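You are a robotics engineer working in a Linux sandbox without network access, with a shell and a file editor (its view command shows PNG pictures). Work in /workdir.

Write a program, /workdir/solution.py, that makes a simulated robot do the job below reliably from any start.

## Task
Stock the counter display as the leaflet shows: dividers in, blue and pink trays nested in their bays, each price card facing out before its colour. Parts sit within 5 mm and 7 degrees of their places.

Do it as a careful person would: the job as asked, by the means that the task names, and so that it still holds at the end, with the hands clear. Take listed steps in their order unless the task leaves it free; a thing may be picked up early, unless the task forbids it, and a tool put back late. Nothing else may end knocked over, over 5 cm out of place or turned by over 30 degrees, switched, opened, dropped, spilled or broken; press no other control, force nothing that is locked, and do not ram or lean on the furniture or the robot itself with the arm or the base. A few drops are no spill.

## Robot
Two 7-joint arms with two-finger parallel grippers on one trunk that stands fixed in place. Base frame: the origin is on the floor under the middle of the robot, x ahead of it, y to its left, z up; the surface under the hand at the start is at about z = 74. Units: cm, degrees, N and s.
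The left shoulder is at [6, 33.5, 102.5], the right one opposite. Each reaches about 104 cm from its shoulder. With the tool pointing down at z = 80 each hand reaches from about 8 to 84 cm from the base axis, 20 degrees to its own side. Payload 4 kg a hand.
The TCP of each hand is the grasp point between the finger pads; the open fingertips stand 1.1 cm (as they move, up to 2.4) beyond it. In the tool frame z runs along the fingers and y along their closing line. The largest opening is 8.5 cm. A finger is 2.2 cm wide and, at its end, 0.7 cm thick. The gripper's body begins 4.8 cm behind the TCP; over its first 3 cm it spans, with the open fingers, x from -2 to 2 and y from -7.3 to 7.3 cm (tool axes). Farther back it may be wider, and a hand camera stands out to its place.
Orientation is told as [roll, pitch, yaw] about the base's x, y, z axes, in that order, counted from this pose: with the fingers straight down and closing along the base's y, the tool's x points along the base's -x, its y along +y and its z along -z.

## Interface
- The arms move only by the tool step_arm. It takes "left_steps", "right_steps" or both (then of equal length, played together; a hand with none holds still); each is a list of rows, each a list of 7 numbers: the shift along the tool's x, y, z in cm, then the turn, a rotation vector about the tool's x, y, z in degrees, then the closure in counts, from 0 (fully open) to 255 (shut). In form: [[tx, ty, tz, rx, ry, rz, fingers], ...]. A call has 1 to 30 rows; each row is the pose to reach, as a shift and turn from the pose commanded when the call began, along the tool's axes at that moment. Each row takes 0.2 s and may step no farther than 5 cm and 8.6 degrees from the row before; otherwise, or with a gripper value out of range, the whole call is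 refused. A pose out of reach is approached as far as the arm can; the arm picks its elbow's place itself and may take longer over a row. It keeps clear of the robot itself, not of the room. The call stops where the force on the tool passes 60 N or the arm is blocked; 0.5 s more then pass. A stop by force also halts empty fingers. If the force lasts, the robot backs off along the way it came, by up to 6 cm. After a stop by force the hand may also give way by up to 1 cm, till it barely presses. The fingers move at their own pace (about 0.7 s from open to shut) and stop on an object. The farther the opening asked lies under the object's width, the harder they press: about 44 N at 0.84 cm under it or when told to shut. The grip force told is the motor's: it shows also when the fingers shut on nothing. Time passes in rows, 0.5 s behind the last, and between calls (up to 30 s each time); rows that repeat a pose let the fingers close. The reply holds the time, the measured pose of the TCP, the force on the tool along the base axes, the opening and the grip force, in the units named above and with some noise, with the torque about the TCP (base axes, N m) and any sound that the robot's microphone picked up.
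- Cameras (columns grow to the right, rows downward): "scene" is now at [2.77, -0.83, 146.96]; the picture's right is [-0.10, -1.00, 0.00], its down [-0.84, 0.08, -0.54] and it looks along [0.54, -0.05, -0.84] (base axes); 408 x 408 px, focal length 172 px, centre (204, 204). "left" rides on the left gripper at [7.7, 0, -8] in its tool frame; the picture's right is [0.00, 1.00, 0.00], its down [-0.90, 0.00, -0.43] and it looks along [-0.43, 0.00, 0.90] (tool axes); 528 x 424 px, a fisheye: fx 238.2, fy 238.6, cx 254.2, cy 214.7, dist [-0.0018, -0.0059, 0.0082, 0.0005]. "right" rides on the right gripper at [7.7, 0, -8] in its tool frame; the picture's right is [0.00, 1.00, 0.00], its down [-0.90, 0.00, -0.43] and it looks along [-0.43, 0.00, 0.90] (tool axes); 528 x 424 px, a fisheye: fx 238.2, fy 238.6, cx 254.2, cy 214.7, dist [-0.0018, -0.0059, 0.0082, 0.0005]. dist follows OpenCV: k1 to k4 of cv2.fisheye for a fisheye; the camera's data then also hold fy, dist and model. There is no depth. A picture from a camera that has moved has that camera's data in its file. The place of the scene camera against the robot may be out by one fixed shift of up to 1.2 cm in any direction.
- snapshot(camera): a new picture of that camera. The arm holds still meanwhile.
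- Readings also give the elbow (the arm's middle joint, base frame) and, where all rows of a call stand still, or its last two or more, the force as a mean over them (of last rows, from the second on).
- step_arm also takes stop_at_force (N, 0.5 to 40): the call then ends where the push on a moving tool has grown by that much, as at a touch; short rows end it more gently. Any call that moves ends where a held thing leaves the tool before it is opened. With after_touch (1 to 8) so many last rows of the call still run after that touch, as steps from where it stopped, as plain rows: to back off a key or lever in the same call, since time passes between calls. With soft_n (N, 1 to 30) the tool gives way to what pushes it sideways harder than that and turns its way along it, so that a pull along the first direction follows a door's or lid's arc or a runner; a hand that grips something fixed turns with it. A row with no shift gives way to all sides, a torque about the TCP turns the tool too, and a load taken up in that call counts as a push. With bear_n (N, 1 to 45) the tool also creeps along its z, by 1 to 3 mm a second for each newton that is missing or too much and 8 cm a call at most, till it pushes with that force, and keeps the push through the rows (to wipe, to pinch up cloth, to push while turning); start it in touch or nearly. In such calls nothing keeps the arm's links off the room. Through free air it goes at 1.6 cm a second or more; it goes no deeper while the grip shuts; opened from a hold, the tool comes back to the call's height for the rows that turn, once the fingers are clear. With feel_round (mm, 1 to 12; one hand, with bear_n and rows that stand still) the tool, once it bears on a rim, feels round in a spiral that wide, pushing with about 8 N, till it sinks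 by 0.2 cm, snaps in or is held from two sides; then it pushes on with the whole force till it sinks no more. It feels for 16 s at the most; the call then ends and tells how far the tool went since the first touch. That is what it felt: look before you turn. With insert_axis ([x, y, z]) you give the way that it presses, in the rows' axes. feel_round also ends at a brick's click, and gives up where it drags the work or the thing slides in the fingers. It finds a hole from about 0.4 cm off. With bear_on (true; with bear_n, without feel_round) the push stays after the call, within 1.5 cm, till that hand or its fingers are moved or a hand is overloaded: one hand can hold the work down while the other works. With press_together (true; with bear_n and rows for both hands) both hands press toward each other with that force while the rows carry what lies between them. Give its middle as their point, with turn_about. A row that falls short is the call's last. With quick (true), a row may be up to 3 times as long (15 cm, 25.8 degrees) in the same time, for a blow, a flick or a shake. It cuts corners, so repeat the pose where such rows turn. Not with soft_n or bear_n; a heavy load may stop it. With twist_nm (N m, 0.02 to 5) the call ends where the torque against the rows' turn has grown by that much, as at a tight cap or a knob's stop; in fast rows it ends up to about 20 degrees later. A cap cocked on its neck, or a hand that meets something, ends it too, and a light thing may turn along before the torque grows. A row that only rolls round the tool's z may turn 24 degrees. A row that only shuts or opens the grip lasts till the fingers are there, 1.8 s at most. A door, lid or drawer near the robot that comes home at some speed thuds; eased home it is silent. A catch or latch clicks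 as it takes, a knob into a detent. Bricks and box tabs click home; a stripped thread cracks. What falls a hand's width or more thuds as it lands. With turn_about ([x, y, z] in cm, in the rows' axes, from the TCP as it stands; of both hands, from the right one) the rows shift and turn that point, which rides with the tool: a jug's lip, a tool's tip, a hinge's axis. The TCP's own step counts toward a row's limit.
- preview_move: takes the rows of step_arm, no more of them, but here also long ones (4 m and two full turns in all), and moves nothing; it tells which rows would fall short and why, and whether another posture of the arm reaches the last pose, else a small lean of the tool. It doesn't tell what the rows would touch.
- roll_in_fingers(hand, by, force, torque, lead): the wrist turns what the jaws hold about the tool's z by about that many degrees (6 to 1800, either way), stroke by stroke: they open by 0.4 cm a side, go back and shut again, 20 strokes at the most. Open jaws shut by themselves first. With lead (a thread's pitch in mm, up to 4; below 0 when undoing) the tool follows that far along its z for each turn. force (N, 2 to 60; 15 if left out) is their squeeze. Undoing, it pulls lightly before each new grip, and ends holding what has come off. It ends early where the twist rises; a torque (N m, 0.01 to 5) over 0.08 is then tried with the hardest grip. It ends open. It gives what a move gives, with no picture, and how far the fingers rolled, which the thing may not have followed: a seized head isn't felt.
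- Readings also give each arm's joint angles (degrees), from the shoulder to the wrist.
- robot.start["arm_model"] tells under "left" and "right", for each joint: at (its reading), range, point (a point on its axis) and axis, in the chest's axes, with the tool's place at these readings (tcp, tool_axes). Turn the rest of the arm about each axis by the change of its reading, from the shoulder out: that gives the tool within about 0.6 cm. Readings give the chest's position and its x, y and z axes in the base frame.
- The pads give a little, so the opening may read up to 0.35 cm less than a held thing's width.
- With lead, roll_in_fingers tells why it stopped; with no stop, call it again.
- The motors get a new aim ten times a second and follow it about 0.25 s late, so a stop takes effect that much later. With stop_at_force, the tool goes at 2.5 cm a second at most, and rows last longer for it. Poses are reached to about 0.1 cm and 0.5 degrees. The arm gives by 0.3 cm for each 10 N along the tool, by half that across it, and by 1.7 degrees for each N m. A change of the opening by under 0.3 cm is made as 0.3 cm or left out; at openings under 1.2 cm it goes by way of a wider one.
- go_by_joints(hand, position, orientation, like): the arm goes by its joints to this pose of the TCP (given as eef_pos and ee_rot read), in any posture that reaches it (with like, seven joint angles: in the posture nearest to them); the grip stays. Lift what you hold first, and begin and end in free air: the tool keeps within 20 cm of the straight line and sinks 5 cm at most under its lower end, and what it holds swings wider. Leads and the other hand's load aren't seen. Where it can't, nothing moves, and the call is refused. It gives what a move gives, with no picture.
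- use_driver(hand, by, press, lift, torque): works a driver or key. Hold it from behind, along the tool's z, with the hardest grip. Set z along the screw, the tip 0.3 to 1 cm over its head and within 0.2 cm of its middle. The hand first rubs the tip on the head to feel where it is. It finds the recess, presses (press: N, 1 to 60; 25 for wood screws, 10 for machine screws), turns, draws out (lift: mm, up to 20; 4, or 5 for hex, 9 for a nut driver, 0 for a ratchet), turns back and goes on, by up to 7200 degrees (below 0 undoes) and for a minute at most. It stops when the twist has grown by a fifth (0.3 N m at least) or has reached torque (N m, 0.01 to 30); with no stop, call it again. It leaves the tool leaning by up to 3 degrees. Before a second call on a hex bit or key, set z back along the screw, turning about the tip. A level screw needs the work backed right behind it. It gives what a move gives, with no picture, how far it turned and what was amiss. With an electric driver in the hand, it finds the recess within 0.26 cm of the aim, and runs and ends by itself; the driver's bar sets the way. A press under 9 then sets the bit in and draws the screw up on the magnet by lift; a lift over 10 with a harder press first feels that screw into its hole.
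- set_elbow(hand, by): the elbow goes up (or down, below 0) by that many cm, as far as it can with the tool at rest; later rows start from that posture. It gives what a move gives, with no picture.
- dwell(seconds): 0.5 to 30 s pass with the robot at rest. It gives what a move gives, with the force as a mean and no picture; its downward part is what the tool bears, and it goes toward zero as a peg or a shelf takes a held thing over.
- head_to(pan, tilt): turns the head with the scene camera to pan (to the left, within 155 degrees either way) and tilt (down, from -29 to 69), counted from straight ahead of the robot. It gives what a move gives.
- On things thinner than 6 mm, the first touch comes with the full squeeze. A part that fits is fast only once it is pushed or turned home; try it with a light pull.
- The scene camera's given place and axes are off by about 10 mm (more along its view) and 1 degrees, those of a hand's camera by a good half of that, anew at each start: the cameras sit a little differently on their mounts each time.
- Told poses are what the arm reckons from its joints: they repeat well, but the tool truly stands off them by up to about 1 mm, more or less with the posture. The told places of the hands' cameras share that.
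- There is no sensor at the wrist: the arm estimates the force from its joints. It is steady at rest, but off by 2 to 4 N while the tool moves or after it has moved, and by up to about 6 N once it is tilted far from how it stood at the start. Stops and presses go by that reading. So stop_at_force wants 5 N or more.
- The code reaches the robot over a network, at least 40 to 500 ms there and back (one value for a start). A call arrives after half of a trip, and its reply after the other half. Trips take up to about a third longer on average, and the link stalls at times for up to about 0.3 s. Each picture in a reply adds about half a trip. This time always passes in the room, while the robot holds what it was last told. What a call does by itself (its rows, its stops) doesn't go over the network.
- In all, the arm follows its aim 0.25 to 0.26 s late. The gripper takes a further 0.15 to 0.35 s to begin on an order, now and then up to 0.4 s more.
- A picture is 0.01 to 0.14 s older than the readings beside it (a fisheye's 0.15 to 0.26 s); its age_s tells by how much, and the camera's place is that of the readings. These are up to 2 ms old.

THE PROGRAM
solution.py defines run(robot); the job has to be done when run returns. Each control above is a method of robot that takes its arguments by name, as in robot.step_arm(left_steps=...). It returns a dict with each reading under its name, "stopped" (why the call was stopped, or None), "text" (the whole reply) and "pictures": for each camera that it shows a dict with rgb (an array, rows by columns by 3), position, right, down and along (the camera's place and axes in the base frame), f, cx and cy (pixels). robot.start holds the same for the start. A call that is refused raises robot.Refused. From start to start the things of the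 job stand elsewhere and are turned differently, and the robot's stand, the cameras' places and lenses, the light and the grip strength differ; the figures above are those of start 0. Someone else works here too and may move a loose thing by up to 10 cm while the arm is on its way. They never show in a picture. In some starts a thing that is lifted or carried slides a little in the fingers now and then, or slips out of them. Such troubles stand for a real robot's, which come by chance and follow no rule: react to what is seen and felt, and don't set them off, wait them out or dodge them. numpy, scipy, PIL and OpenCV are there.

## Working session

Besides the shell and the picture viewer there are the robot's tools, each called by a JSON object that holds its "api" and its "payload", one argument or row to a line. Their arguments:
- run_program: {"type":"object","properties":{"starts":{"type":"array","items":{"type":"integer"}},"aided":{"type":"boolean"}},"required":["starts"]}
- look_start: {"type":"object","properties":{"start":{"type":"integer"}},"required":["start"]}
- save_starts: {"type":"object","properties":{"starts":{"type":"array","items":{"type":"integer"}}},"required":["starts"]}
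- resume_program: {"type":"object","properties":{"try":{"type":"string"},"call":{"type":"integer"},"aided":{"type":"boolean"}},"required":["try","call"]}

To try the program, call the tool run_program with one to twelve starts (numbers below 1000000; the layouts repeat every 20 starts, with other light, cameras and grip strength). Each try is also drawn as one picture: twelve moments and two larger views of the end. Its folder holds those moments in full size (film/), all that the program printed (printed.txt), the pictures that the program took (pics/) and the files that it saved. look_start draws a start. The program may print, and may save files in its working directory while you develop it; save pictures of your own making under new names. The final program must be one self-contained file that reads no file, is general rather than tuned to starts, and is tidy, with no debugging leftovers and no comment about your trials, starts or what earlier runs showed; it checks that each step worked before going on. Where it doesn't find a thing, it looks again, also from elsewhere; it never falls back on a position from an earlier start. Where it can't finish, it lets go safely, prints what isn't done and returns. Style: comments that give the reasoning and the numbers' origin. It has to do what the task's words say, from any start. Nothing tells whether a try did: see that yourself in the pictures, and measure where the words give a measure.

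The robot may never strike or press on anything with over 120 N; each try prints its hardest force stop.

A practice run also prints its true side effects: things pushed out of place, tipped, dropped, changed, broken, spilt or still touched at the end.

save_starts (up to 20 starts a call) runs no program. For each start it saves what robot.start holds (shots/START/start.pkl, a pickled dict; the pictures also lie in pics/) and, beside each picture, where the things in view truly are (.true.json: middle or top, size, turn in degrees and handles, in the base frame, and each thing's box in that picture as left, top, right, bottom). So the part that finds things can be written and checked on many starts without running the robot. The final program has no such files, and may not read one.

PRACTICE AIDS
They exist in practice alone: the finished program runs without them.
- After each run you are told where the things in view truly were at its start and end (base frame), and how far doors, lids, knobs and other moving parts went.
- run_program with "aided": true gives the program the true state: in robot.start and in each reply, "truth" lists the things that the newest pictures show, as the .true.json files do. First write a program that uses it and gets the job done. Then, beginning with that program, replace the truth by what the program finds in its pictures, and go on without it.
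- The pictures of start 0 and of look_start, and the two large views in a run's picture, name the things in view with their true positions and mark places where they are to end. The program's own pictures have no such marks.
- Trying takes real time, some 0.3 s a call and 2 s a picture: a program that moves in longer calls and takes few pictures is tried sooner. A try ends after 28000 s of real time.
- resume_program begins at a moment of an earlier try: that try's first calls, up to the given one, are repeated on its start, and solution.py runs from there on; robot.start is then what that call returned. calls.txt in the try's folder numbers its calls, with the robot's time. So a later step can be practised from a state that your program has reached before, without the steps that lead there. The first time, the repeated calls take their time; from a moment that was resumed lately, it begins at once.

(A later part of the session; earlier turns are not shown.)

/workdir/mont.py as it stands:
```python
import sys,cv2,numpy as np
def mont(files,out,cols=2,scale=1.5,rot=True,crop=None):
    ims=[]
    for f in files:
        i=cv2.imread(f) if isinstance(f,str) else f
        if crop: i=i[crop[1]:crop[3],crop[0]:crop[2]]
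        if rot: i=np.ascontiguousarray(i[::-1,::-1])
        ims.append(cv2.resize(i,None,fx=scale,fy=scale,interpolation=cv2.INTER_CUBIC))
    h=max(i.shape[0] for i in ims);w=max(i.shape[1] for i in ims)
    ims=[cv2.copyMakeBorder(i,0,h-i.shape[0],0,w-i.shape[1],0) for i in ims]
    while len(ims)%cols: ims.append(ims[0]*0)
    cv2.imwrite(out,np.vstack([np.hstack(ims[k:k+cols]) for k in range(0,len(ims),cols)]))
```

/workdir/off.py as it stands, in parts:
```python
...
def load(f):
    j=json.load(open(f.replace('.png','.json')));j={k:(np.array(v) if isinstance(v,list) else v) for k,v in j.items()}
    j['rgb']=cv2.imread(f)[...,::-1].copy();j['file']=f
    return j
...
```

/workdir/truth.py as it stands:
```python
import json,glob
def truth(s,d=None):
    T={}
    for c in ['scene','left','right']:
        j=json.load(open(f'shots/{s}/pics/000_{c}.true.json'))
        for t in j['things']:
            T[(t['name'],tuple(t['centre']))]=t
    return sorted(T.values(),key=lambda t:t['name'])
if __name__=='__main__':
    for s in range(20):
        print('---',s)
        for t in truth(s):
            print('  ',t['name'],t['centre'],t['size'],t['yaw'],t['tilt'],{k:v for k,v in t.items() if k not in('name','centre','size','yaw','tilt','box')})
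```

View /workdir/v/a.png

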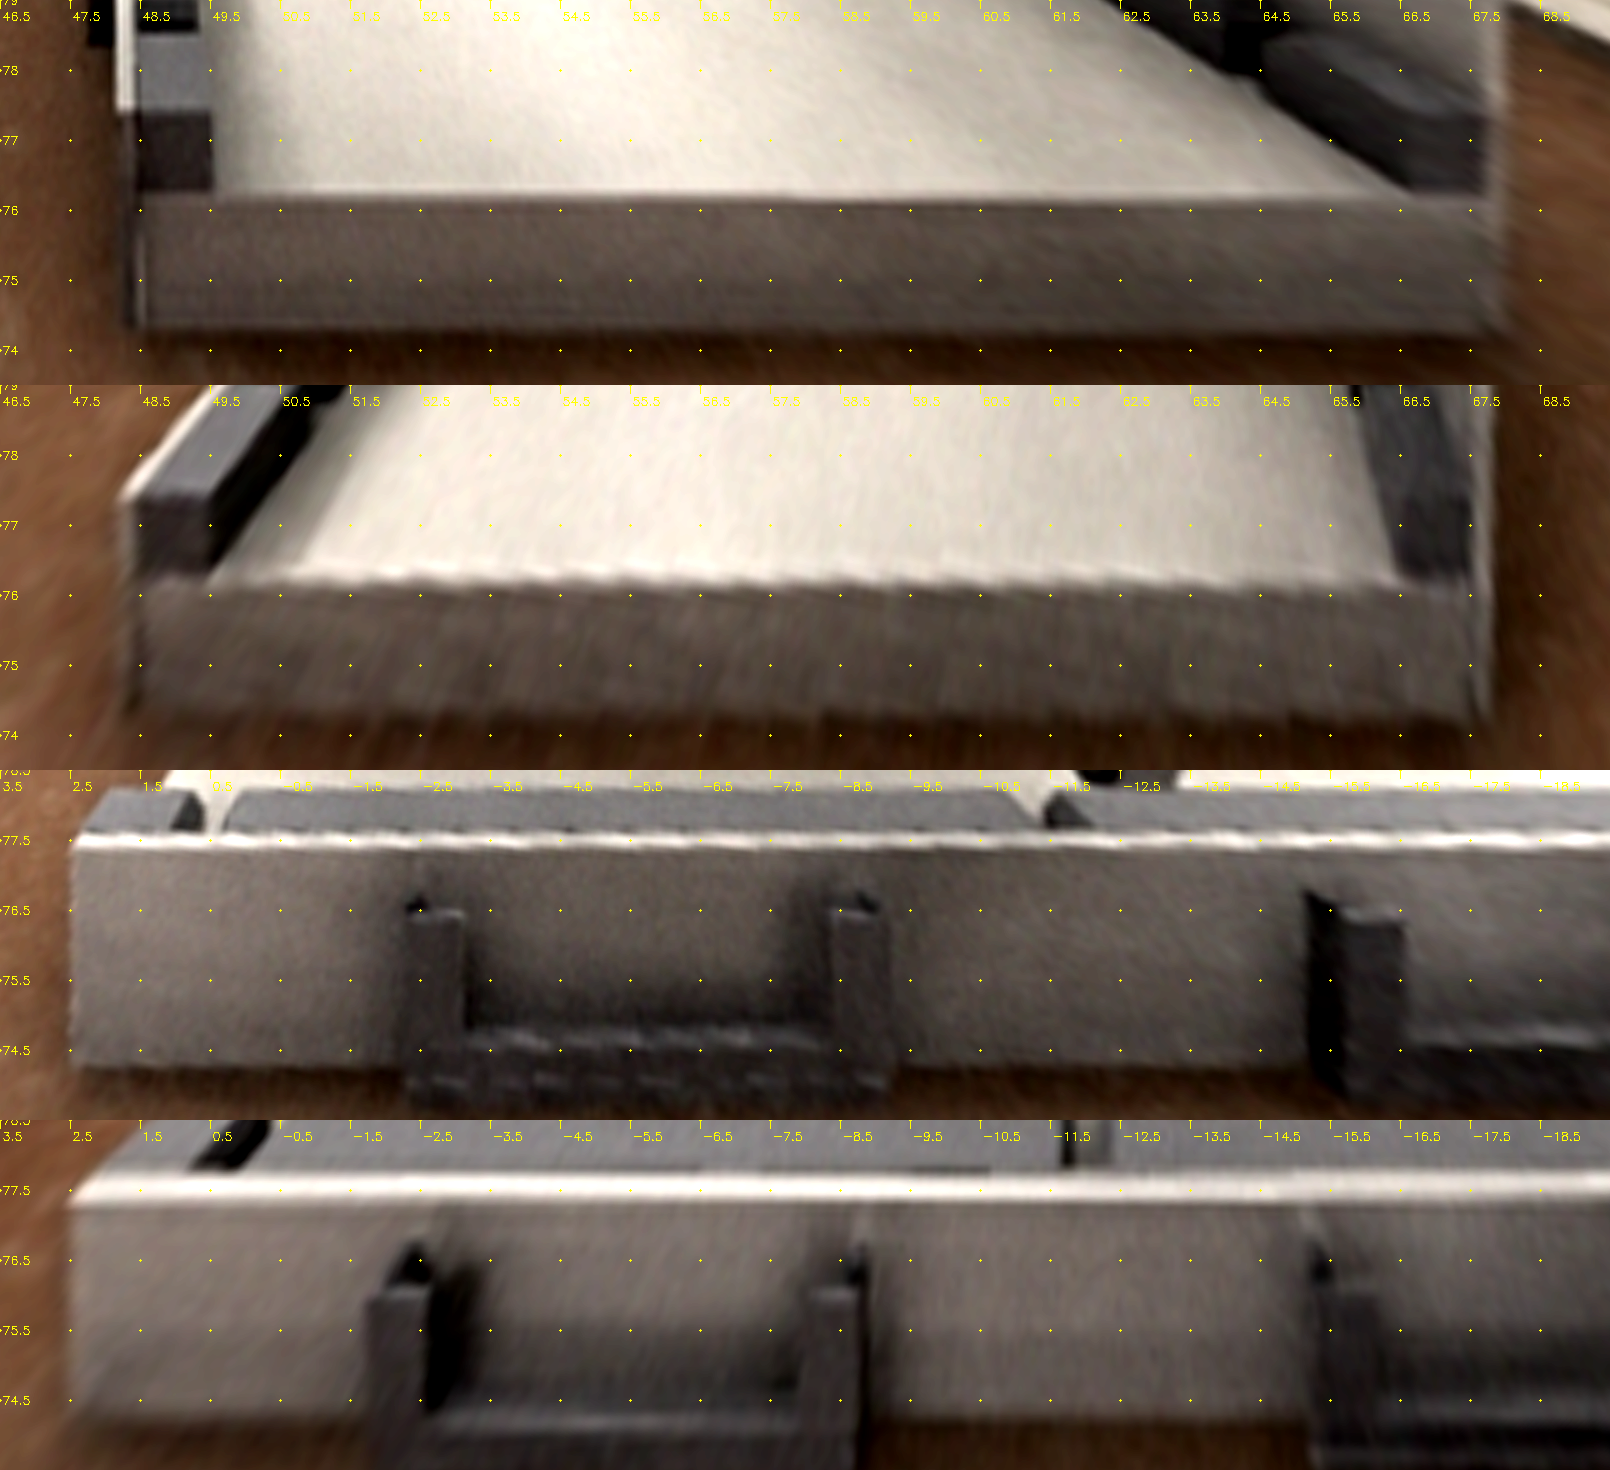

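```bash
cd /workdir; mkdir -p src
cat > src/a_geometry.py <<'E'
import itertools

import cv2
import numpy as np
from scipy.spatial import ConvexHull
from scipy.spatial.transform import Rotation

inv = np.linalg.inv
norm = np.linalg.norm


# ---------------------------------------------------------------- poses (4 x 4 matrices; cm and degrees)

def pose(xyz=(0, 0, 0), turn=(0, 0, 0)):
    """The pose with this origin and this rotation vector."""
    T = np.eye(4)
    T[:3, :3] = Rotation.from_rotvec(np.asarray(turn, float), degrees=True).as_matrix()
    T[:3, 3] = xyz
    return T


def flat(x, y, z, yaw=0.0):
    return pose((x, y, z), (0, 0, yaw))


def shifted(T, by):
    """T moved along the base's axes."""
    return pose(by) @ T


def six(T):
    """Shift and rotation vector of a pose."""
    return np.r_[T[:3, 3], Rotation.from_matrix(T[:3, :3]).as_rotvec(degrees=True)]


def apply(T, points):
    return np.asarray(points, float) @ T[:3, :3].T + T[:3, 3]


def heading(T):
    return np.degrees(np.arctan2(T[1, 0], T[0, 0]))


def wrap(angle, period=360.0):
    return (angle + period / 2) % period - period / 2


def unit(v):
    return v / (norm(v, axis=-1, keepdims=True) + 1e-12)


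DOWN = np.diag([-1.0, 1.0, -1.0, 1.0])      # the tool's axes at orientation [0, 0, 0]
E
cat > src/c_arm.py <<'E'


# ---------------------------------------------------------------- arms

class Trouble(Exception):
    """A step did not go as planned."""


# The hand camera's told place in the tool frame; it looks 25.5 degrees toward the fingers.
CAMERA = pose((7.7, 0, -8)) @ pose(turn=(0, -25.5, 0)) @ pose(turn=(0, 0, 90))
UPPER_ARM, FOREARM, WRIST = 42.1, 31.4, 31.0       # link lengths from the arm model; WRIST is joint 6 to the TCP


def tool_pose(xyz, yaw, lean=0.0):
    """Tool pose with the fingers down, turned by yaw, then leant so that the camera looks farther ahead."""
    return flat(*xyz, yaw) @ pose(turn=(0, -lean, 0)) @ DOWN


def counts(opening):
    """Closure that gives this opening (measured: 100 -> 5.2 cm, 200 -> 1.9 cm, 230 -> 0.8 cm)."""
    return float(np.interp(opening, [0, 0.8, 1.9, 5.2, 8.5], [255, 230, 200, 100, 0]))


def swing_and_yaw(T):
    """Splits the tool's orientation into a turn about the vertical and the swing that follows it."""
    axis = np.cross([0, 0, -1], T[:3, 2])
    swing = unit(axis) * np.degrees(np.arctan2(norm(axis), -T[2, 2]))
    return swing, heading(pose(turn=-swing) @ T @ DOWN)


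class Arm:
    def __init__(self, robot, name):
        self.robot, self.name = robot, name
        self.side = 1 if name == "left" else -1
        self.shoulder = np.array([6.0, 33.5 * self.side, 102.5])
        self.mount = np.eye(4)      # the camera's true place against its told one
        self.closure = 0.0
        self.read(robot.start)

    def read(self, reply):
        self.reply = reply
        self.tool = pose(reply[self.name + "_eef_pos"])
        self.tool[:3, :3] = Rotation.from_euler("xyz", reply[self.name + "_ee_rot"], degrees=True).as_matrix()
        self.tool = self.tool @ DOWN
        self.opening = reply[self.name + "_opening"]
        self.force = np.array(reply[self.name + "_contact_force"])
        self.joints = np.array(reply[self.name + "_joint angles"])
        self.elbow = np.array(reply[self.name + "_elbow"])

    def posture(self, T):
        """Elbow, wrist and the angles of joints 4, 6 and 7 for tool pose T, with the elbow as high as it goes."""
        wrist = T[:3, 3] - WRIST * T[:3, 2]
        span = norm(wrist - self.shoulder)
        along = (wrist - self.shoulder) / span
        bend = np.arccos(np.clip((span ** 2 - UPPER_ARM ** 2 - FOREARM ** 2) / (2 * UPPER_ARM * FOREARM), -1, 1))
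        rise = np.arctan2(FOREARM * np.sin(bend), UPPER_ARM + FOREARM * np.cos(bend))
        elbow = self.shoulder + UPPER_ARM * (np.cos(rise) * along + np.sin(rise) * unit([0, 0, 1] - along[2] * along))
        forearm = unit(wrist - elbow)
        hinge = np.cross(forearm, T[:3, 2])
        joint6 = np.arctan2(norm(hinge), forearm @ T[:3, 2])
        joint7 = np.arctan2(-self.side * (hinge @ T[:3, 0]), -(hinge @ T[:3, 1]))
        return elbow, wrist, np.degrees([bend, joint6, joint7])

    def play(self, poses, **options):
        """Runs through tool poses, 30 to a call. Rows count from the pose as read, so errors never add up."""
        for first in range(0, len(poses), 30):
            back = inv(self.tool)
            rows = [[*map(float, six(back @ T)), self.closure] for T in poses[first:first + 30]]
            self.read(self.robot.step_arm(**{self.name + "_steps": rows}, **options))
            if self.reply["stopped"] or "out of reach" in self.reply["text"]:
                return False
        return True

    def line(self, start, goal, step=3.5, long_way=False):
        """Poses along a straight line, eased at both ends. The turn goes the way that joint 7 has room for."""
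        (swing0, yaw0), (swing1, yaw1) = swing_and_yaw(start), swing_and_yaw(goal)
        turn = wrap(yaw1 - yaw0)
        if long_way:
            turn -= np.copysign(360, turn)
        shift = goal[:3, 3] - start[:3, 3]
        rows = int(np.ceil(1.3 * max(norm(shift) / step, (abs(turn) + norm(swing1 - swing0)) / 8.0, 0.1)))
        t = np.arange(1, rows + 1) / rows
        t = t - 0.28 * np.sin(2 * np.pi * t) / (2 * np.pi)
        return [pose(start[:3, 3] + k * shift, swing0 + k * (swing1 - swing0)) @ flat(0, 0, 0, yaw0 + k * turn) @ DOWN
                for k in t]
E
cat > t4.py <<'E'
exec(open('src/a_geometry.py').read()+open('src/c_arm.py').read())
import pickle
np.set_printoptions(precision=3,suppress=True,linewidth=150)
class Rb: pass
A=[]
for s in range(20):
    d=pickle.load(open(f'shots/{s}/start.pkl','rb'));r=Rb();r.start=d
    for h in('left','right'):
        a=Arm(r,h);p=d['pictures'][h];T=np.eye(4);T[:3,:3]=np.array([p['right'],p['down'],p['along']]).T;T[:3,3]=p['position']
        A.append(six(inv(a.tool@CAMERA)@T))
        if s<3: print(h,a.posture(a.tool),a.joints,a.elbow)
print(np.mean(A,0),np.std(A,0))
a=Arm(r,'right');print(a.posture(tool_pose((50,-16,100),-90)))
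a=Arm(r,'left');print(a.posture(tool_pose((50,16,100),90)))
E
python3 t4.py
```

```text
left (array([ 14.589,  29.538, 143.524]), array([ 42.94,  16.46, 140.19]), array([ 83.112,  83.905, 155.137])) [  3.2  14.7 -27.6  82.7   6.8  84.2 149.2] [ 16.4   32.99 143.18]
right (array([ 16.403, -28.068, 142.931]), array([ 43.87 , -13.726, 137.85 ]), array([ 83.127,  80.734, 152.414])) [ -1.   20.2 -40.   82.7  13.   81.9 140.8] [ 20.1  -33.91 142.08]
left (array([ 22.346,  27.963, 140.9  ]), array([ 51.23,  18.18, 133.42]), array([ 79.581,  76.218, 161.188])) [ -4.   28.2 -35.9  79.   16.5  78.  147.9] [ 25.5  35.  139.7]
right (array([ 21.367, -29.361, 141.476]), array([ 49.81, -21.7 , 130.6 ]), array([ 88.054,  69.735, 164.925])) [-20.1  32.4 -56.1  87.   27.4  75.2 141.1] [ 26.5  -41.29 138.3 ]
left (array([ 18.684,  35.587, 142.59 ]), array([ 47.956,  40.404, 132.3  ]), array([  91.352,   70.789, -170.515])) [  25.    22.1   50.1   92.5  -17.6   73.5 -151.9] [ 21.09  26.8  141.29]
right (array([ 19.497, -24.776, 141.412]), array([ 45.28,  -8.11, 134.82]), array([ 79.677,  77.882, 147.122])) [ 21.7  23.1 -16.1  79.9   6.4  77.9 142.2] [ 21.39 -27.51 141.31]
[ 0.002 -0.002  0.006 -0.012 -0.013 -0.007] [0.024 0.031 0.021 0.054 0.051 0.062]
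(array([ 22.275, -27.027, 140.783]), array([ 50., -16., 131.]), array([83.569, 71.846, 68.311]))
(array([ 22.275,  27.027, 140.783]), array([ 50.,  16., 131.]), array([83.569, 71.846, 68.311]))
```

```bash
cd /workdir; python3 - <<'E'
s=open('src/c_arm.py').read()
s+='''
    def winding(self, path):
        """Joint 7 along a path, counted on from its reading (it ends at 175 degrees either way)."""
        angles = np.unwrap([self.posture(T)[2][2] for T in [self.tool, *path]], period=360)
        return angles + 360 * np.round((self.joints[6] - angles[0]) / 360)

    def move(self, goal, step=3.5, settle=0, **options):
        path = self.line(self.tool, goal, step)
        if abs(self.winding(path)[-1]) > 185:
            path = self.line(self.tool, goal, step, long_way=True)
        return self.play(path + [goal] * settle, **options)

    def grip(self, opening, rows=4):
        self.closure = counts(opening)
        self.read(self.robot.step_arm(**{self.name + "_steps": [[0, 0, 0, 0, 0, 0, self.closure]] * rows}))


def aim(target, distance, yaw, lean):
    """Tool pose that puts the target on the camera's axis at this distance."""
    T = tool_pose((0, 0, 0), yaw, lean)
    return shifted(T, np.asarray(target) - apply(T @ CAMERA, (0, 0, distance)))
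'''
open('src/c_arm.py','w').write(s)
E
cat src/a_geometry.py src/c_arm.py > solution.py; cat >> solution.py <<'E'
def run(robot):
    np.set_printoptions(precision=2,suppress=True)
    L=Arm(robot,'left');R=Arm(robot,'right')
    def shot(a,T,tag):
        ok=a.move(T,settle=2)
        robot.snapshot(camera=a.name)
        print(tag,a.name,ok,six(inv(T)@a.tool),a.joints,a.posture(T)[2],a.elbow[2],round(a.posture(T)[0][2],1))
    def up(a,d=8): a.move(shifted(a.tool,(0,0,d)))
    L.move(tool_pose((40,40,108),60))
    R.move(tool_pose((50,-16,100),-20))
    for yaw in (-20,-110,-200,-290): shot(R,tool_pose((56,-12,92),yaw),'cal')
    for y in(-5.6,-18.4):
        shot(R,aim((48,y,76.6),11.5,-270,22),'pocket')
        shot(R,aim((48,y,76.6),12,-270,5),'pocket')
    shot(R,aim((48,-18.4,76.6),12,-180,28),'pocket')
    shot(R,aim((48,-5.6,76.6),12,-90,0),'pocket')
    up(R)
    shot(R,aim((48,2,76),17,-90,25),'side')
    up(R)
    shot(R,aim((63,-2,78),20,-90,12),'back')
    shot(R,aim((65,-22,78),19,-60,-5),'back')
    R.move(shifted(R.tool,(-4,0,5)))
    shot(R,aim((66,-18,77),17,-10,10),'back')
    shot(R,aim((48,-5.5,76),14,-10,25),'front')
    shot(R,aim((48,-18.4,76.6),12,-10,-15),'front')
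    up(R)
    shot(R,aim((43,-18.8,77),15,-10,25),'div')
    shot(R,aim((43,-18.8,77),16,-10,-10),'div')
    shot(R,aim((38,-20,77),17,-90,5),'div')
    shot(R,aim((36,-12,77),15,-110,20),'div')
    shot(R,aim((38,-18,77),18,-180,10),'div')
    up(R)
    shot(R,aim((38.3,-54.7,76),19,-90,-15),'tray')
    shot(R,aim((38.3,-54.7,76),20,-90,30),'tray')
    shot(R,aim((38.3,-47,76),14,-100,42),'tray')
    up(R,10)
    shot(R,aim((38.3,-54.7,76),20,-180,10),'tray')
    shot(R,aim((45,-54.7,76),15,-180,35),'tray')
    up(R,10)
    shot(R,aim((62.9,-49.3,77),15,-68,-10),'card')
    shot(R,aim((62.9,-49.3,77),15,-150,0),'card')
    shot(R,aim((62.9,-49.3,77),15,-248,0),'card')
    shot(R,aim((62.9,-49.3,77),17,-338,15),'card')
    R.move(tool_pose((45,-20,106),-270))
    L.move(tool_pose((45,19,106),10))
    shot(R,aim((43,19,113),27,-270,55),'hand')
    L.grip(0.3);robot.snapshot(camera='right')
    L.move(tool_pose((45,19,106),90),settle=2);robot.snapshot(camera='right')
    L.grip(2.0);robot.snapshot(camera='right')
    L.grip(8.5);robot.snapshot(camera='right')
    R.move(tool_pose((40,-45,108),-180))
    print(R.elbow,R.joints);R.read(robot.set_elbow(hand='right',by=20));print(R.reply['text'])
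    for yaw in (20,110,200,290): shot(L,tool_pose((56,-12,92),yaw),'cal')
    shot(L,aim((56,-12,77),26,270,30),'tilt')
    L.move(tool_pose((40,40,108),180))
    robot.snapshot(camera='scene')
E
```

```text
(no output)
```

{"api": "run_program", "payload": {
  "starts": [1]
}}

```text
start 1: the program ran to its end; ended at 179 s after 95 calls; force stops 0; side effects: none; picture: runs/005_start1/film.png
truly, at the start (base frame, cm): shelf divider middle [35.7, 8.4, 76.5], turned 71.0 degrees; shelf divider middle [34.9, -18.3, 76.5], turned -88.0 degrees; shelf divider middle [43.2, -18.8, 76.5], turned 101.0 degrees; snack tray middle [73.6, 13.0, 75.9], turned -83.0 degrees; snack tray middle [38.3, -54.7, 75.9], turned 177.0 degrees; snack tray middle [49.5, 31.2, 75.9], turned 104.0 degrees; snack tray middle [63.9, -34.7, 75.9], turned -92.0 degrees; snack tray middle [50.0, 15.4, 75.9], turned -82.0 degrees; snack tray middle [45.7, -37.5, 75.9], turned -78.0 degrees; snack tray middle [76.6, 30.0, 75.9], turned 60.0 degrees; price card middle [65.2, -48.4, 77.1], turned -68.0 degrees; price card middle [60.6, -50.2, 77.1], turned -68.0 degrees; counter display middle [57.7, -12.0, 79.0], turned -90.0 degrees; ticket block middle [62.9, -49.3, 75.0], turned -68.0 degrees; leaflet middle [87.8, -16.2, 87.3], turned -88.0 degrees
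truly, at the end (base frame, cm): shelf divider middle [35.7, 8.4, 76.5], turned 71.0 degrees; shelf divider middle [34.9, -18.3, 76.5], turned -88.0 degrees; shelf divider middle [43.2, -18.8, 76.5], turned 101.0 degrees; snack tray middle [73.6, 13.0, 75.9], turned -83.0 degrees; snack tray middle [38.3, -54.7, 75.9], turned 177.0 degrees; snack tray middle [49.5, 31.2, 75.9], turned 104.0 degrees; snack tray middle [63.9, -34.7, 75.9], turned -92.0 degrees; snack tray middle [50.0, 15.4, 75.9], turned -82.0 degrees; snack tray middle [45.7, -37.5, 75.9], turned -78.0 degrees; snack tray middle [76.6, 30.0, 75.9], turned 60.0 degrees; price card middle [65.2, -48.4, 77.1], turned -68.0 degrees; price card middle [60.6, -50.2, 77.1], turned -68.0 degrees; ticket block middle [62.9, -49.3, 75.0], turned -68.0 degrees
.6  16.1 122.3  44.8  41.9  29. ] [121.16  50.55  19.86] 133.3 133.7
tray right True [ 0.02 -0.01  0.04  0.2  -0.4   0.  ] [-16.9  33.8  17.2 100.3  -5.   56.2  35.2] [100.75  55.47  24.17] 137.3 137.9
tray right True [ 0.09 -0.02 -0.05 -0.23  0.1   0.25] [-11.4  60.5  19.9  63.6  -2.3  89.5  27. ] [63.44 90.3  16.48] 123.0 123.8
card right True [ 0.08 -0.04  0.14  0.25  0.4  -0.3 ] [-27.3  58.5 -14.7  55.8   5.   73.7 129.3] [ 57.1   73.03 135.59] 124.61 125.5
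card right True [ 0.03 -0.03 -0.01 -0.3   0.1   0.3 ] [-12.9  48.7   7.7  73.8  -6.8  57.7  51.3] [73.53 57.77 46.39] 130.21 130.3
card right True [-0.01 -0.04  0.02  0.1   0.1  -0.3 ] [  0.9  51.5  31.9  74.  -27.9  62.  -33.6] [ 73.23  57.93 -53.45] 128.39 130.2
card right True [ 0.05 -0.07 -0.04 -0.05  0.3   0.19] [  3.5  47.8  45.8  89.2 -55.1  56.9 -96.3] [  88.69   40.43 -124.64] 130.4 134.2
hand right True [-0.01 -0.05 -0.02  0.05  0.1   0.17] [ 46.8  11.8  37.9  92.8 -63.8  76.6 -84.7] [ 91.54  68.8  -89.17] 143.61 143.8
[ 12.19 -31.52 144.1 ] [20.7  8.  47.1 94.1 -6.  80.4 27.4]
time: 152.7
left_eef_pos: [45.02, 19.01, 105.99]
left_ee_rot: [0.1, 0.3, 89.9]
left_contact_force: [1.4, 0.8, -0.3]
left_moment: [-0.09, 0.15, -0.11]
left_opening: 8.48
left_gripper_force: 0.1
left_joint angles: [3.6, 16.1, -21.2, 86.2, 5.5, 78.8, 65.1]
left_elbow: [17.39, 32.9, 143.01]
right_eef_pos: [40.08, -44.96, 107.89]
right_ee_rot: [0.0, 0.1, -179.8]
right_contact_force: [-1.6, -0.9, -0.5]
right_moment: [-0.06, -0.23, 0.01]
right_opening: 8.51
right_gripper_force: 0.1
right_joint angles: [20.8, 7.9, 47.1, 94.2, -5.9, 80.4, 27.2]
right_elbow: [12.11, -31.5, 144.1]
right hand out of reach, approached as far as the arm can: row 1
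chest position: [0.0, -0.0, 102.47]
chest axes: [[1.0, 0.0, 0.0], [0.0, 1.0, 0.0], [0.0, 0.0, 1.0]]
head pan, tilt: [-11.1, 58.9]
cal left True [-0.03 -0.02  0.09 -0.3  -0.2  -0.1 ] [ 34.7  61.3 -30.3  33.1  26.5  89.5 109.1] [ 32.41  88.24 117.7 ] 122.9 124.0
cal left True [-0.03  0.04 -0.03 -0.    0.1   0.2 ] [ 37.6  59.3 -16.4  34.2  14.   87.5  23.4] [32.41 88.24 27.7 ] 124.11 124.0
cal left True [ 0.    0.02  0.05  0.1  -0.1   0.  ] [ 41.5  58.8  -1.5  33.8   1.2  87.6 -62.3] [ 32.41  88.24 -62.3 ] 124.31 124.0
cal left True [ 0.02  0.02 -0.06 -0.1  -0.2   0.1 ] [  44.9   58.1   11.3   35.2   -9.6   87.  -148.4] [  32.41   88.24 -152.3 ] 124.59 124.0
tilt left True [ 0.07 -0.01 -0.03  0.    0.1  -0.35] [ 13.4  42.5 -12.   84.  -27.6  46.  -93.9] [ 83.9   49.31 -86.98] 133.59 133.9
```

```bash
cd /workdir; cat > src/b_vision.py <<'E'


# ---------------------------------------------------------------- models and their fit to pictures

TABLE_COLOUR = np.array([105.0, 82.0, 68.0])
UNKNOWN = (np.nan,) * 3      # colour of solids that only hide things


class Solid:
    """A convex, evenly coloured piece of a model."""

    def __init__(self, corners, colour):
        self.corners, self.colour = np.array(corners, float), np.array(colour, float)
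        planes = ConvexHull(self.corners).equations
        self.planes = planes[np.unique(planes.round(5) + 0.0, axis=0, return_index=True)[1]]
        self.centre = self.corners.mean(0)
        self.radius = norm(self.corners - self.centre, axis=1).max()

    def edges(self):
        on = abs(self.corners @ self.planes[:, :3].T + self.planes[:, 3]) < 1e-4
        return [self.corners[[i, j]] for i, j in itertools.combinations(range(len(on)), 2) if (on[i] & on[j]).sum() > 1]


def box(xs, ys, zs, colour):
    return Solid(list(itertools.product(xs, ys, zs)), colour)


class Shape:
    """Solids, with sample points spaced along their edges."""

    def __init__(self, solids, spacing):
        self.solids = solids
        self.corners = np.vstack([solid.corners for solid in solids])
        samples = {}
        for a, b in (edge for solid in solids for edge in solid.edges()):
            count = int(norm(b - a) / spacing + 0.5)
            for k in range(count):
                point = a + (b - a) * (k + 0.5) / count
                samples[tuple(point.round(2))] = (point, unit(b - a))
        self.points, self.tangents = np.array(list(samples.values())).transpose(1, 0, 2)


class Body:
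    """A shape at a pose."""

    def __init__(self, shape, T, name=""):
        self.shape, self.T, self.name = shape, T, name


def cast(bodies, origin, rays):
    """Distance to the first solid along each ray and its colour there. Upright faces get about 60 % of the light."""
    depth = np.full(len(rays), np.inf)
    colour = np.tile(TABLE_COLOUR, (len(rays), 1))
    for body in bodies:
        start, local = apply(inv(body.T), origin), rays @ body.T[:3, :3]
        for solid in body.shape.solids:
            to = solid.centre - start
            near = np.flatnonzero((to @ to - (local @ to) ** 2 < solid.radius ** 2) & (local @ to > -solid.radius))
            slope = local[near] @ solid.planes[:, :3].T + 1e-12
            t = -(solid.planes[:, :3] @ start + solid.planes[:, 3]) / slope
            entering = np.where(slope < 0, t, -np.inf)
            enter = entering.max(1)
            hit = (enter < np.where(slope > 0, t, np.inf).min(1)) & (enter > 0) & (enter < depth[near])
            up = solid.planes[:, :3] @ body.T[2, :3]
            depth[near[hit]] = enter[hit]
            colour[near[hit]] = np.outer(0.6 + 0.4 * up[entering[hit].argmax(1)], solid.colour)
    return depth, colour


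class View:
    """A picture with its camera. `hiding` holds the bodies of the robot that are in its way."""

    def __init__(self, picture, arm=None):
        self.rgb = picture["rgb"].astype(np.float32)
        self.focal = np.array([picture["f"], picture.get("fy", picture["f"])])
        self.centre = np.array([picture["cx"], picture["cy"]])
        self.lens = picture.get("dist")
        self.told = pose(picture["position"])
        axes = np.array([picture["right"], picture["down"], picture["along"]]).T
        self.told[:3, :3] = Rotation.from_matrix(axes).as_matrix()
        self.arm, self.hiding = arm, []
        self.T = self.told @ arm.mount if arm else self.told

    def bent(self, angle):
        return angle * np.polyval([*self.lens[::-1], 1], angle ** 2)

    def project(self, points):
        p = apply(inv(self.T), points)
        off = norm(p[..., :2], axis=-1, keepdims=True) + 1e-12
        angle = np.minimum(np.arctan2(off, p[..., 2:]), 1.4)
        return self.centre + self.focal * p[..., :2] / off * (np.tan(angle) if self.lens is None else self.bent(angle))

    def rays(self, pixels):
        p = (pixels - self.centre) / self.focal
        off = norm(p, axis=-1, keepdims=True) + 1e-12
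        angle = np.arctan(off) if self.lens is None else off * off / self.bent(off)
        return np.concatenate([np.sin(angle) * p / off, np.cos(angle)], -1) @ self.T[:3, :3].T

    def shows(self, pixels, margin=3):
        """Which pixels lie in the picture; a fisheye's image circle is 250 px in radius."""
        inside = ((pixels > margin) & (pixels < np.array(self.rgb.shape[1::-1]) - 1 - margin)).all(-1)
        return inside if self.lens is None else inside & (norm(pixels - self.centre, axis=-1) < 246 - margin)


def sample(image, pixels):
    pixels = pixels.astype(np.float32)
    return cv2.remap(image, pixels[..., 0], pixels[..., 1], cv2.INTER_LINEAR, borderMode=cv2.BORDER_REPLICATE)


class Matches:
    """For each edge point of a body that a view should show: how well the picture fits at each shift across the edge.

    The colours across the edge are predicted by casting rays at the models, so close parallel edges (a plate is
    3 px thick) are matched as one pattern. Slopes of colour are compared, which makes the light's level irrelevant.
    """

    def __init__(self, view, body, scene, reach):
        self.view, self.body = view, body
        scene, eye = [body, *(other for other in scene if other is not body), *view.hiding], view.T[:3, 3]
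        points, tangents = apply(body.T, body.shape.points), body.shape.tangents @ body.T[:3, :3].T
        pixels = view.project(points)
        along = (view.project(points + 0.01 * tangents) - pixels) / 0.01
        distance = norm(points - eye, axis=1)
        keep = view.shows(pixels, 6) & (norm(along, axis=1) * distance > 0.3 * view.focal[0])
        keep[keep] = cast(scene, eye, unit(points[keep] - eye))[0] > distance[keep] - 0.05
        self.index = np.flatnonzero(keep)
        points, pixels, along = points[keep], pixels[keep], unit(along[keep])
        across = along[:, ::-1] * [1, -1]

        pitch = 0.5 if reach <= 5 else 1.0                          # px between the samples of a profile
        offsets = (np.arange(-11, 11) + 0.5) * pitch
        rays = view.rays(pixels[:, None] + offsets[:, None] * across[:, None]).reshape(-1, 3)
        model = cast(scene, eye, rays)[1].reshape(len(points), len(offsets), 3)
        keep = norm(np.diff(model, axis=1)[:, 10], axis=1) > 12     # an edge needs contrast, and known colours
        keep &= np.isfinite(model).all((1, 2))
        self.index, self.points = self.index[keep], points[keep]
        pixels, along, across, model = pixels[keep], along[keep], across[keep], model[keep]

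        extra = int(reach / pitch)
        self.shifts = np.arange(-extra, extra + 1) * pitch
        self.score = np.zeros((len(pixels), len(self.shifts)))
        self.gradient = np.stack([((view.project(self.points + 0.01 * axis) - pixels) * across).sum(1) / 0.01
                                  for axis in np.eye(3)], 1)        # px across the edge for each cm
        if not len(pixels):
            return
        offsets = (np.arange(-11 - extra, 11 + extra) + 0.5) * pitch
        line = pixels[:, None] + offsets[:, None] * across[:, None]
        seen = np.mean([sample(view.rgb, line + k * along[:, None]) for k in (-2, -1, 0, 1, 2)], axis=0)
        seen = gaussian_filter1d(np.diff(seen, axis=1), 1.0 if pitch < 1 else 1.5, axis=1)
        model = gaussian_filter1d(np.diff(model, axis=1), 2.0, axis=1, mode="constant")
        window = np.exp(-0.5 * (np.arange(-10, 11) / 4.5) ** 2)
        seen = sliding_window_view(seen, 21, axis=1)
        model_power = np.einsum("nwc,w->n", model ** 2, window)[:, None]
        seen_power = np.einsum("nscw,w->ns", seen ** 2, window)
        floor = 0.02 * model_power + 4.0                            # keeps grain and faint texture from scoring
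        self.score = np.einsum("nscw,nwc,w->ns", seen, model, window) / np.sqrt(model_power * (seen_power + floor))

    def nearest(self, expected, spread):
        """Shift and score of the best peak near the expected shifts."""
        left, middle, right = self.score[:, :-2], self.score[:, 1:-1], self.score[:, 2:]
        peak = (middle >= left) & (middle > right) & (middle > 0.5)
        shifts = self.shifts[1:-1] + (self.shifts[1] - self.shifts[0]) * np.where(
            peak, 0.5 * (right - left) / (2 * middle - left - right + 1e-9), 0)
        merit = peak * middle * np.exp(-0.5 * ((shifts - expected[:, None]) / spread) ** 2)
        best = np.arange(len(merit)), merit.argmax(1)
        return shifts[best], (peak * middle)[best]

    def agreeing(self):
        """Which of the edge points the picture shows where the model has them."""
        shift, score = self.nearest(np.zeros(len(self.score)), 1.5)
        return (abs(shift) < 1.2) & (score > 0.55)


class Free:
    """Six unknowns of a fit: bodies or views shift and turn together by them, each in a frame of its own.

    sigma (3 x cm, 3 x degrees) says how far that is likely to be.
    """

    def __init__(self, sigma, things, frames=None):
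        self.sigma, self.things = np.array(sigma, float), things
        self.frames = frames or [thing.T for thing in things]
        self.value = np.zeros(6)

    def slopes(self, matches):
        for thing, frame in zip(self.things, self.frames):
            if thing is matches.view or thing is matches.body:
                lever = np.cross(matches.points - frame[:3, 3], matches.gradient)
                slopes = np.hstack([matches.gradient @ frame[:3, :3], np.radians(lever @ frame[:3, :3])])
                return slopes if thing is matches.body else -slopes
        return np.zeros((len(matches.points), 6))

    def step(self, by):
        self.value = self.value + by
        for thing, frame in zip(self.things, self.frames):
            thing.T = frame @ pose(by[:3], by[3:]) @ inv(frame) @ thing.T


def fit(views, bodies, scene, unknowns, reaches=(10, 4, 3)):
    """Moves the unknowns till the bodies' edges lie on those in the pictures; each round searches `reach` px."""
    stiffness = np.concatenate([free.sigma for free in unknowns]) ** -2.0
    for reach in reaches:
        matches = [Matches(view, body, [*bodies, *(b for b in scene if b not in bodies)], reach)
                   for view in views for body in bodies]
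        slopes = [np.hstack([free.slopes(m) for free in unknowns]) for m in matches]
        J, so_far = np.vstack(slopes), np.concatenate([free.value for free in unknowns])
        change = np.zeros(len(so_far))
        for spread in np.geomspace(reach, reach / 4, 6):
            shift, score = np.hstack([m.nearest(s @ change, spread) for m, s in zip(matches, slopes)])
            weight = 2.0 * score ** 4 / (1 + (2 * (shift - J @ change) / spread) ** 2) ** 2 / max(1.0, spread) ** 2
            normal = J.T @ (weight[:, None] * J) + np.diag(stiffness)
            change = np.linalg.solve(normal, J.T @ (weight * shift) - stiffness * so_far)
        for free, by in zip(unknowns, change.reshape(-1, 6)):
            free.step(by)


def agreement(views, body, scene):
    """The share of the body's visible edge points that the pictures confirm, and their number."""
    found = np.concatenate([Matches(view, body, scene, 3).agreeing() for view in views])
    return found.sum() / max(len(found), 8), int(found.sum())
E
sed -i 's/^from scipy.spatial import ConvexHull/from numpy.lib.stride_tricks import sliding_window_view\nfrom scipy.ndimage import gaussian_filter1d\nfrom scipy.spatial import ConvexHull/' src/a_geometry.py
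cat > dev.py <<'E'
import glob,json,pickle,time
for f in sorted(glob.glob('src/[a-y]_*.py')): exec(compile(open(f).read(),f,'exec'))
import off
from mont import mont
np.set_printoptions(precision=3,suppress=True,linewidth=170)
class FakeArm:
    def __init__(s,name): s.name=name;s.mount=np.eye(4)
def draw(view,bodies,scene=(),k=2,crop=None,allpts=False):
    im=cv2.resize(view.rgb[...,::-1].astype('u1'),None,fx=k,fy=k,interpolation=cv2.INTER_CUBIC)
    for b in bodies:
        m=Matches(view,b,[*bodies,*scene],3);ok=m.agreeing()
        for p,o in zip(view.project(m.points),ok):
            q=((p+0.5)*k-0.5);cv2.circle(im,(int(q[0]*16),int(q[1]*16)),18,(0,255,0) if o else (0,0,255),-1,cv2.LINE_AA,4)
    if crop is not None:
        c=(view.project(np.array(crop[0],float))*k).astype(int);h=crop[1]
        im=cv2.copyMakeBorder(im,h,h,h,h,0);c=np.clip(c,0,np.array(im.shape[1::-1])-2*h);im=im[c[1]:c[1]+2*h,c[0]:c[0]+2*h]
    return im
E
python3 - <<'E'
from mont import *
import glob
fs=sorted(glob.glob('/workdir/runs/005_start1/pics/*_right.png'))[1:]
print([f[-13:-10] for f in fs])
mont(fs[-5:]+[fs[-6]],'v/a.png',3,1.2)
E
```

```text
['005', '007', '010', '012', '015', '017', '019', '022', '025', '028', '031', '035', '038', '041', '044', '047', '050', '053', '055', '058', '060', '064', '067', '069', '073', '075', '079', '081', '084', '086', '091', '094', '096', '098', '101']
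```

View /workdir/v/a.png

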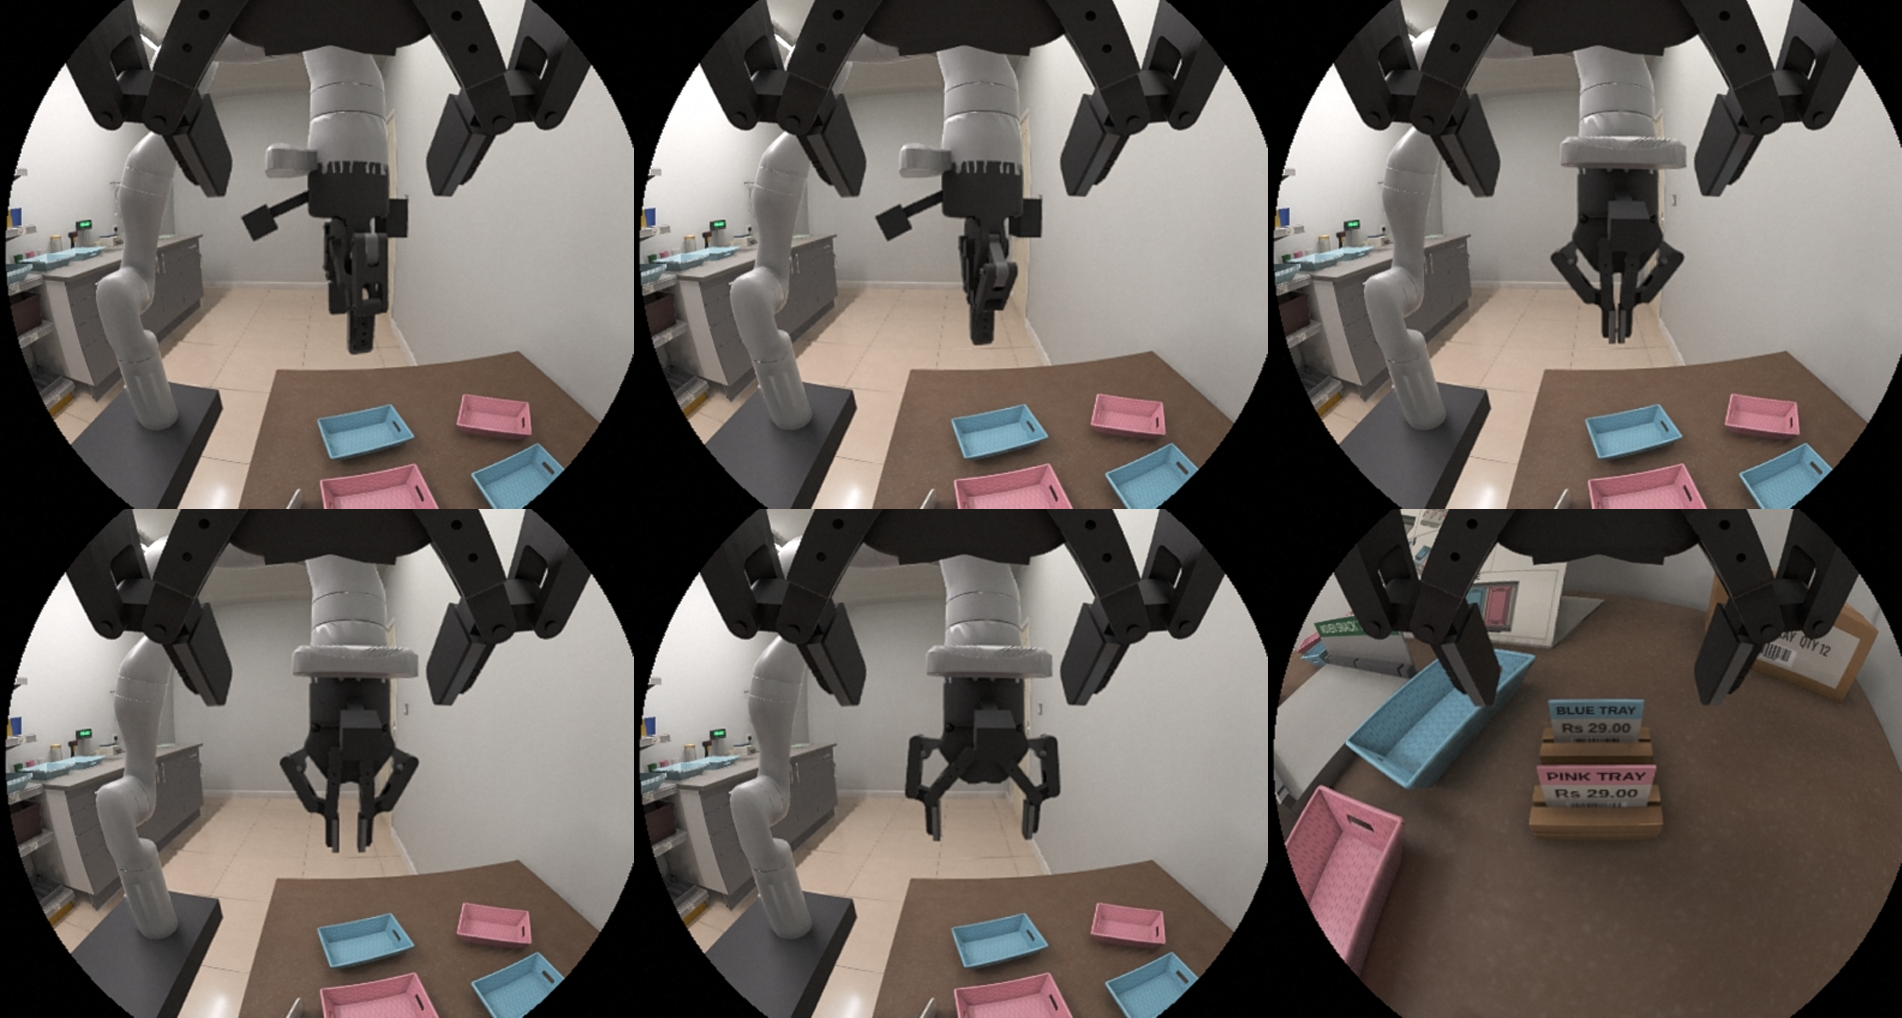

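```bash
cd /workdir; cat > t5.py <<'E'
from dev import *
def P(k,h='right'): return off.load(f'runs/005_start1/pics/{k:03d}_{h}.png')
def display(q):
    G=(150,150,147);D=(105,105,108);K=(75,75,78)
    S=[box((-q['in'],q['in']),(-14.5,14.5),(0,q['deck']),G),
       box((-q['out'],-q['in']),(-14.5,14.5),(0,q['lip']),(165,163,158)),
       box((q['in'],q['out']),(-14.5,14.5),(0,10),(165,163,158)),
       box((q['in']-.02,q['in']),(-q['gy'],q['gy']),(q['g0'],q['g1']),(60,140,85))]
    w=q['slot']/2;c=q['sy']
    for xs in((-q['in'],-q['rail']),(q['rail'],q['in'])):
        for ys in((-14.5,-c-w),(-c+w,-w),(w,c-w),(c+w,14.5)): S.append(box(xs,ys,(q['deck'],q['top']),D))
    for y in(-q['py'],q['py']):
        f=-q['out']
        for s in(-1,1):
            S.append(box((f-q['pg'],f),(y+s*q['pi'],y+s*q['po']),(q['pb'],q['pt']),K))
            S.append(box((f-q['pf'],f-q['pg']),(y+s*q['pl'],y+s*q['po']),(q['pb'],q['pt']),K))
        S.append(box((f-q['pf'],f),(y-q['pl'],y+q['pl']),(q['pb'],q['pm']),K))
    return Shape(S,0.45)
def shapefit(make,q,names,views,bodies,scene,unknowns,it=4,reach=3):
    for _ in range(it):
        sh=make(q)
        for b in bodies:b.shape=sh
        D=[]
        for n in names:
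            s2=make({**q,n:q[n]+0.004})
            from scipy.spatial import cKDTree
            d,i=cKDTree(np.hstack([s2.points,abs(s2.tangents)])).query(np.hstack([sh.points,abs(sh.tangents)]))
            dd=(s2.points[i]-sh.points)/0.004;dd[d>0.02]=0;D.append(dd)
        D=np.array(D)
        M=[Matches(v,b,scene,reach) for v in views for b in bodies]
        sl=[np.hstack([f.slopes(m) for f in unknowns]+[np.einsum('knc,nc->nk',D[:,m.index]@m.body.T[:3,:3].T,m.gradient)]) for m in M]
        J=np.vstack(sl);st=np.r_[np.concatenate([f.sigma for f in unknowns]),[0.1]*len(names)]**-2.;so=np.r_[np.concatenate([f.value for f in unknowns]),[0]*len(names)]
        ch=np.zeros(len(so))
        for sp in np.geomspace(reach,0.8,6):
            s,sc=np.hstack([m.nearest(x@ch,sp) for m,x in zip(M,sl)])
            w=2*sc**4/(1+(2*(s-J@ch)/sp)**2)**2
            N=J.T@(w[:,None]*J)+np.diag(st);ch=np.linalg.solve(N,J.T@(w*s)-st*so)
        k=6*len(unknowns)
        for f,b in zip(unknowns,ch[:k].reshape(-1,6)): f.step(b)
        for n,c in zip(names,ch[k:]): q[n]+=c
        sd=np.sqrt(np.diag(np.linalg.inv(N)))[k:]
    print({n:(round(float(q[n]),3),round(float(e),3)) for n,e in zip(names,sd)},'med',np.median(abs(s-J@ch)[sc>.6]),(sc>.6).mean())
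    for b in bodies:b.shape=make(q)
if __name__=='__main__':
    q={'in':9.55,'out':9.8,'deck':2.0,'lip':3.2,'top':3.2,'slot':.5,'sy':12.8,'rail':8.45,'gy':14.4,'g0':7.,'g1':9.9,'py':6.4,'pg':.35,'pf':.5,'pi':3.1,'po':3.35,'pl':2.55,'pb':.1,'pt':2.55,'pm':.7}
    R=FakeArm('right');L=FakeArm('left')
    ks=[5,7,10,12,15,17,19,22,25,28,31,35,38,41,44,47,50,53]
    V=[View(P(k),R) for k in ks]
    VL=[View(off.load(f),L) for f in sorted(glob.glob('runs/005_start1/pics/*_left.png'))[1:]]
    d=Body(display(q),flat(58,-12,74))
    mR=Free([.6]*3+[.7]*3,V);mL=Free([.6]*3+[.7]*3,VL);fd=Free([.5,.5,.5,.01,.01,1],[d])
    U=[mR,mL,fd]+[Free([.04]*3+[.05]*3,[v]) for v in V+VL]
    t=time.time();fit(V+VL,[d],[],U,(12,5,3));print(time.time()-t,mR.value,mL.value,six(d.T))
    shapefit(display,q,list(q),V+VL,[d],[],U,6)
    print(mR.value,mL.value,six(d.T));print([agreement([v],d,[]) for v in V+VL])
    print(np.array([u.value for u in U[3:]]).std(0))
    pickle.dump((q,mR.value,mL.value,d.T,dict(zip(ks,[v.T for v in V]))),open('fit1.pkl','wb'))
    mont([draw(v,[d]) for v in (V[0],V[12],V[14],VL[-1])],'v/a.png',2,0.9)
E
python3 t5.py
```

```text
2.142866373062134 [ 0.086  0.126  0.056  0.268 -0.088  0.224] [-0.783 -0.299 -0.846 -0.349 -0.323 -0.036] [ 57.971 -11.982  74.232  -0.008   0.001   0.03 ]
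{'in': (9.593, 0.004), 'out': (9.853, 0.004), 'deck': (2.198, 0.007), 'lip': (3.4, 0.008), 'top': (3.408, 0.007), 'slot': (0.699, 0.019), 'sy': (12.797, 0.012), 'rail': (8.512, 0.004), 'gy': (14.292, 0.015), 'g0': (7.088, 0.006), 'g1': (9.897, 0.006), 'py': (6.405, 0.011), 'pg': (0.429, 0.011), 'pf': (0.583, 0.006), 'pi': (3.139, 0.021), 'po': (3.304, 0.014), 'pl': (2.504, 0.025), 'pb': (0.209, 0.044), 'pt': (2.761, 0.016), 'pm': (1.032, 0.022)} med 0.13176750196263504 0.7700935519565436
[ 0.091  0.094  0.117  0.287 -0.1    0.2  ] [-0.808 -0.408 -0.779 -0.479 -0.285 -0.053] [ 58.009 -11.972  73.977  -0.007  -0.013   0.042]
[(np.float64(0.7862385321100918), 857), (np.float64(0.8964525407478428), 935), (np.float64(0.8796920115495669), 914), (np.float64(0.8532986111111112), 983), (np.float64(0.7573099415204678), 259), (np.float64(0.7180232558139535), 247), (np.float64(0.6152777777777778), 443), (np.float64(0.6650641025641025), 415), (np.float64(0.954983922829582), 297), (np.float64(0.5927152317880795), 358), (np.float64(0.5176022835394862), 544), (np.float64(0.6560509554140127), 721), (np.float64(0.8607954545454546), 606), (np.float64(0.6953846153846154), 452), (np.float64(0.7483221476510067), 892), (np.float64(0.5991902834008097), 296), (np.float64(0.6510460251046025), 778), (np.float64(0.544529262086514), 428), (np.float64(0.7820867959372114), 847), (np.float64(0.9007782101167315), 926), (np.float64(0.8620019436345967), 887), (np.float64(0.8427454387489139), 970), (np.float64(0.7784431137724551), 910)]
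[0.019 0.023 0.029 0.025 0.023 0.024]
```

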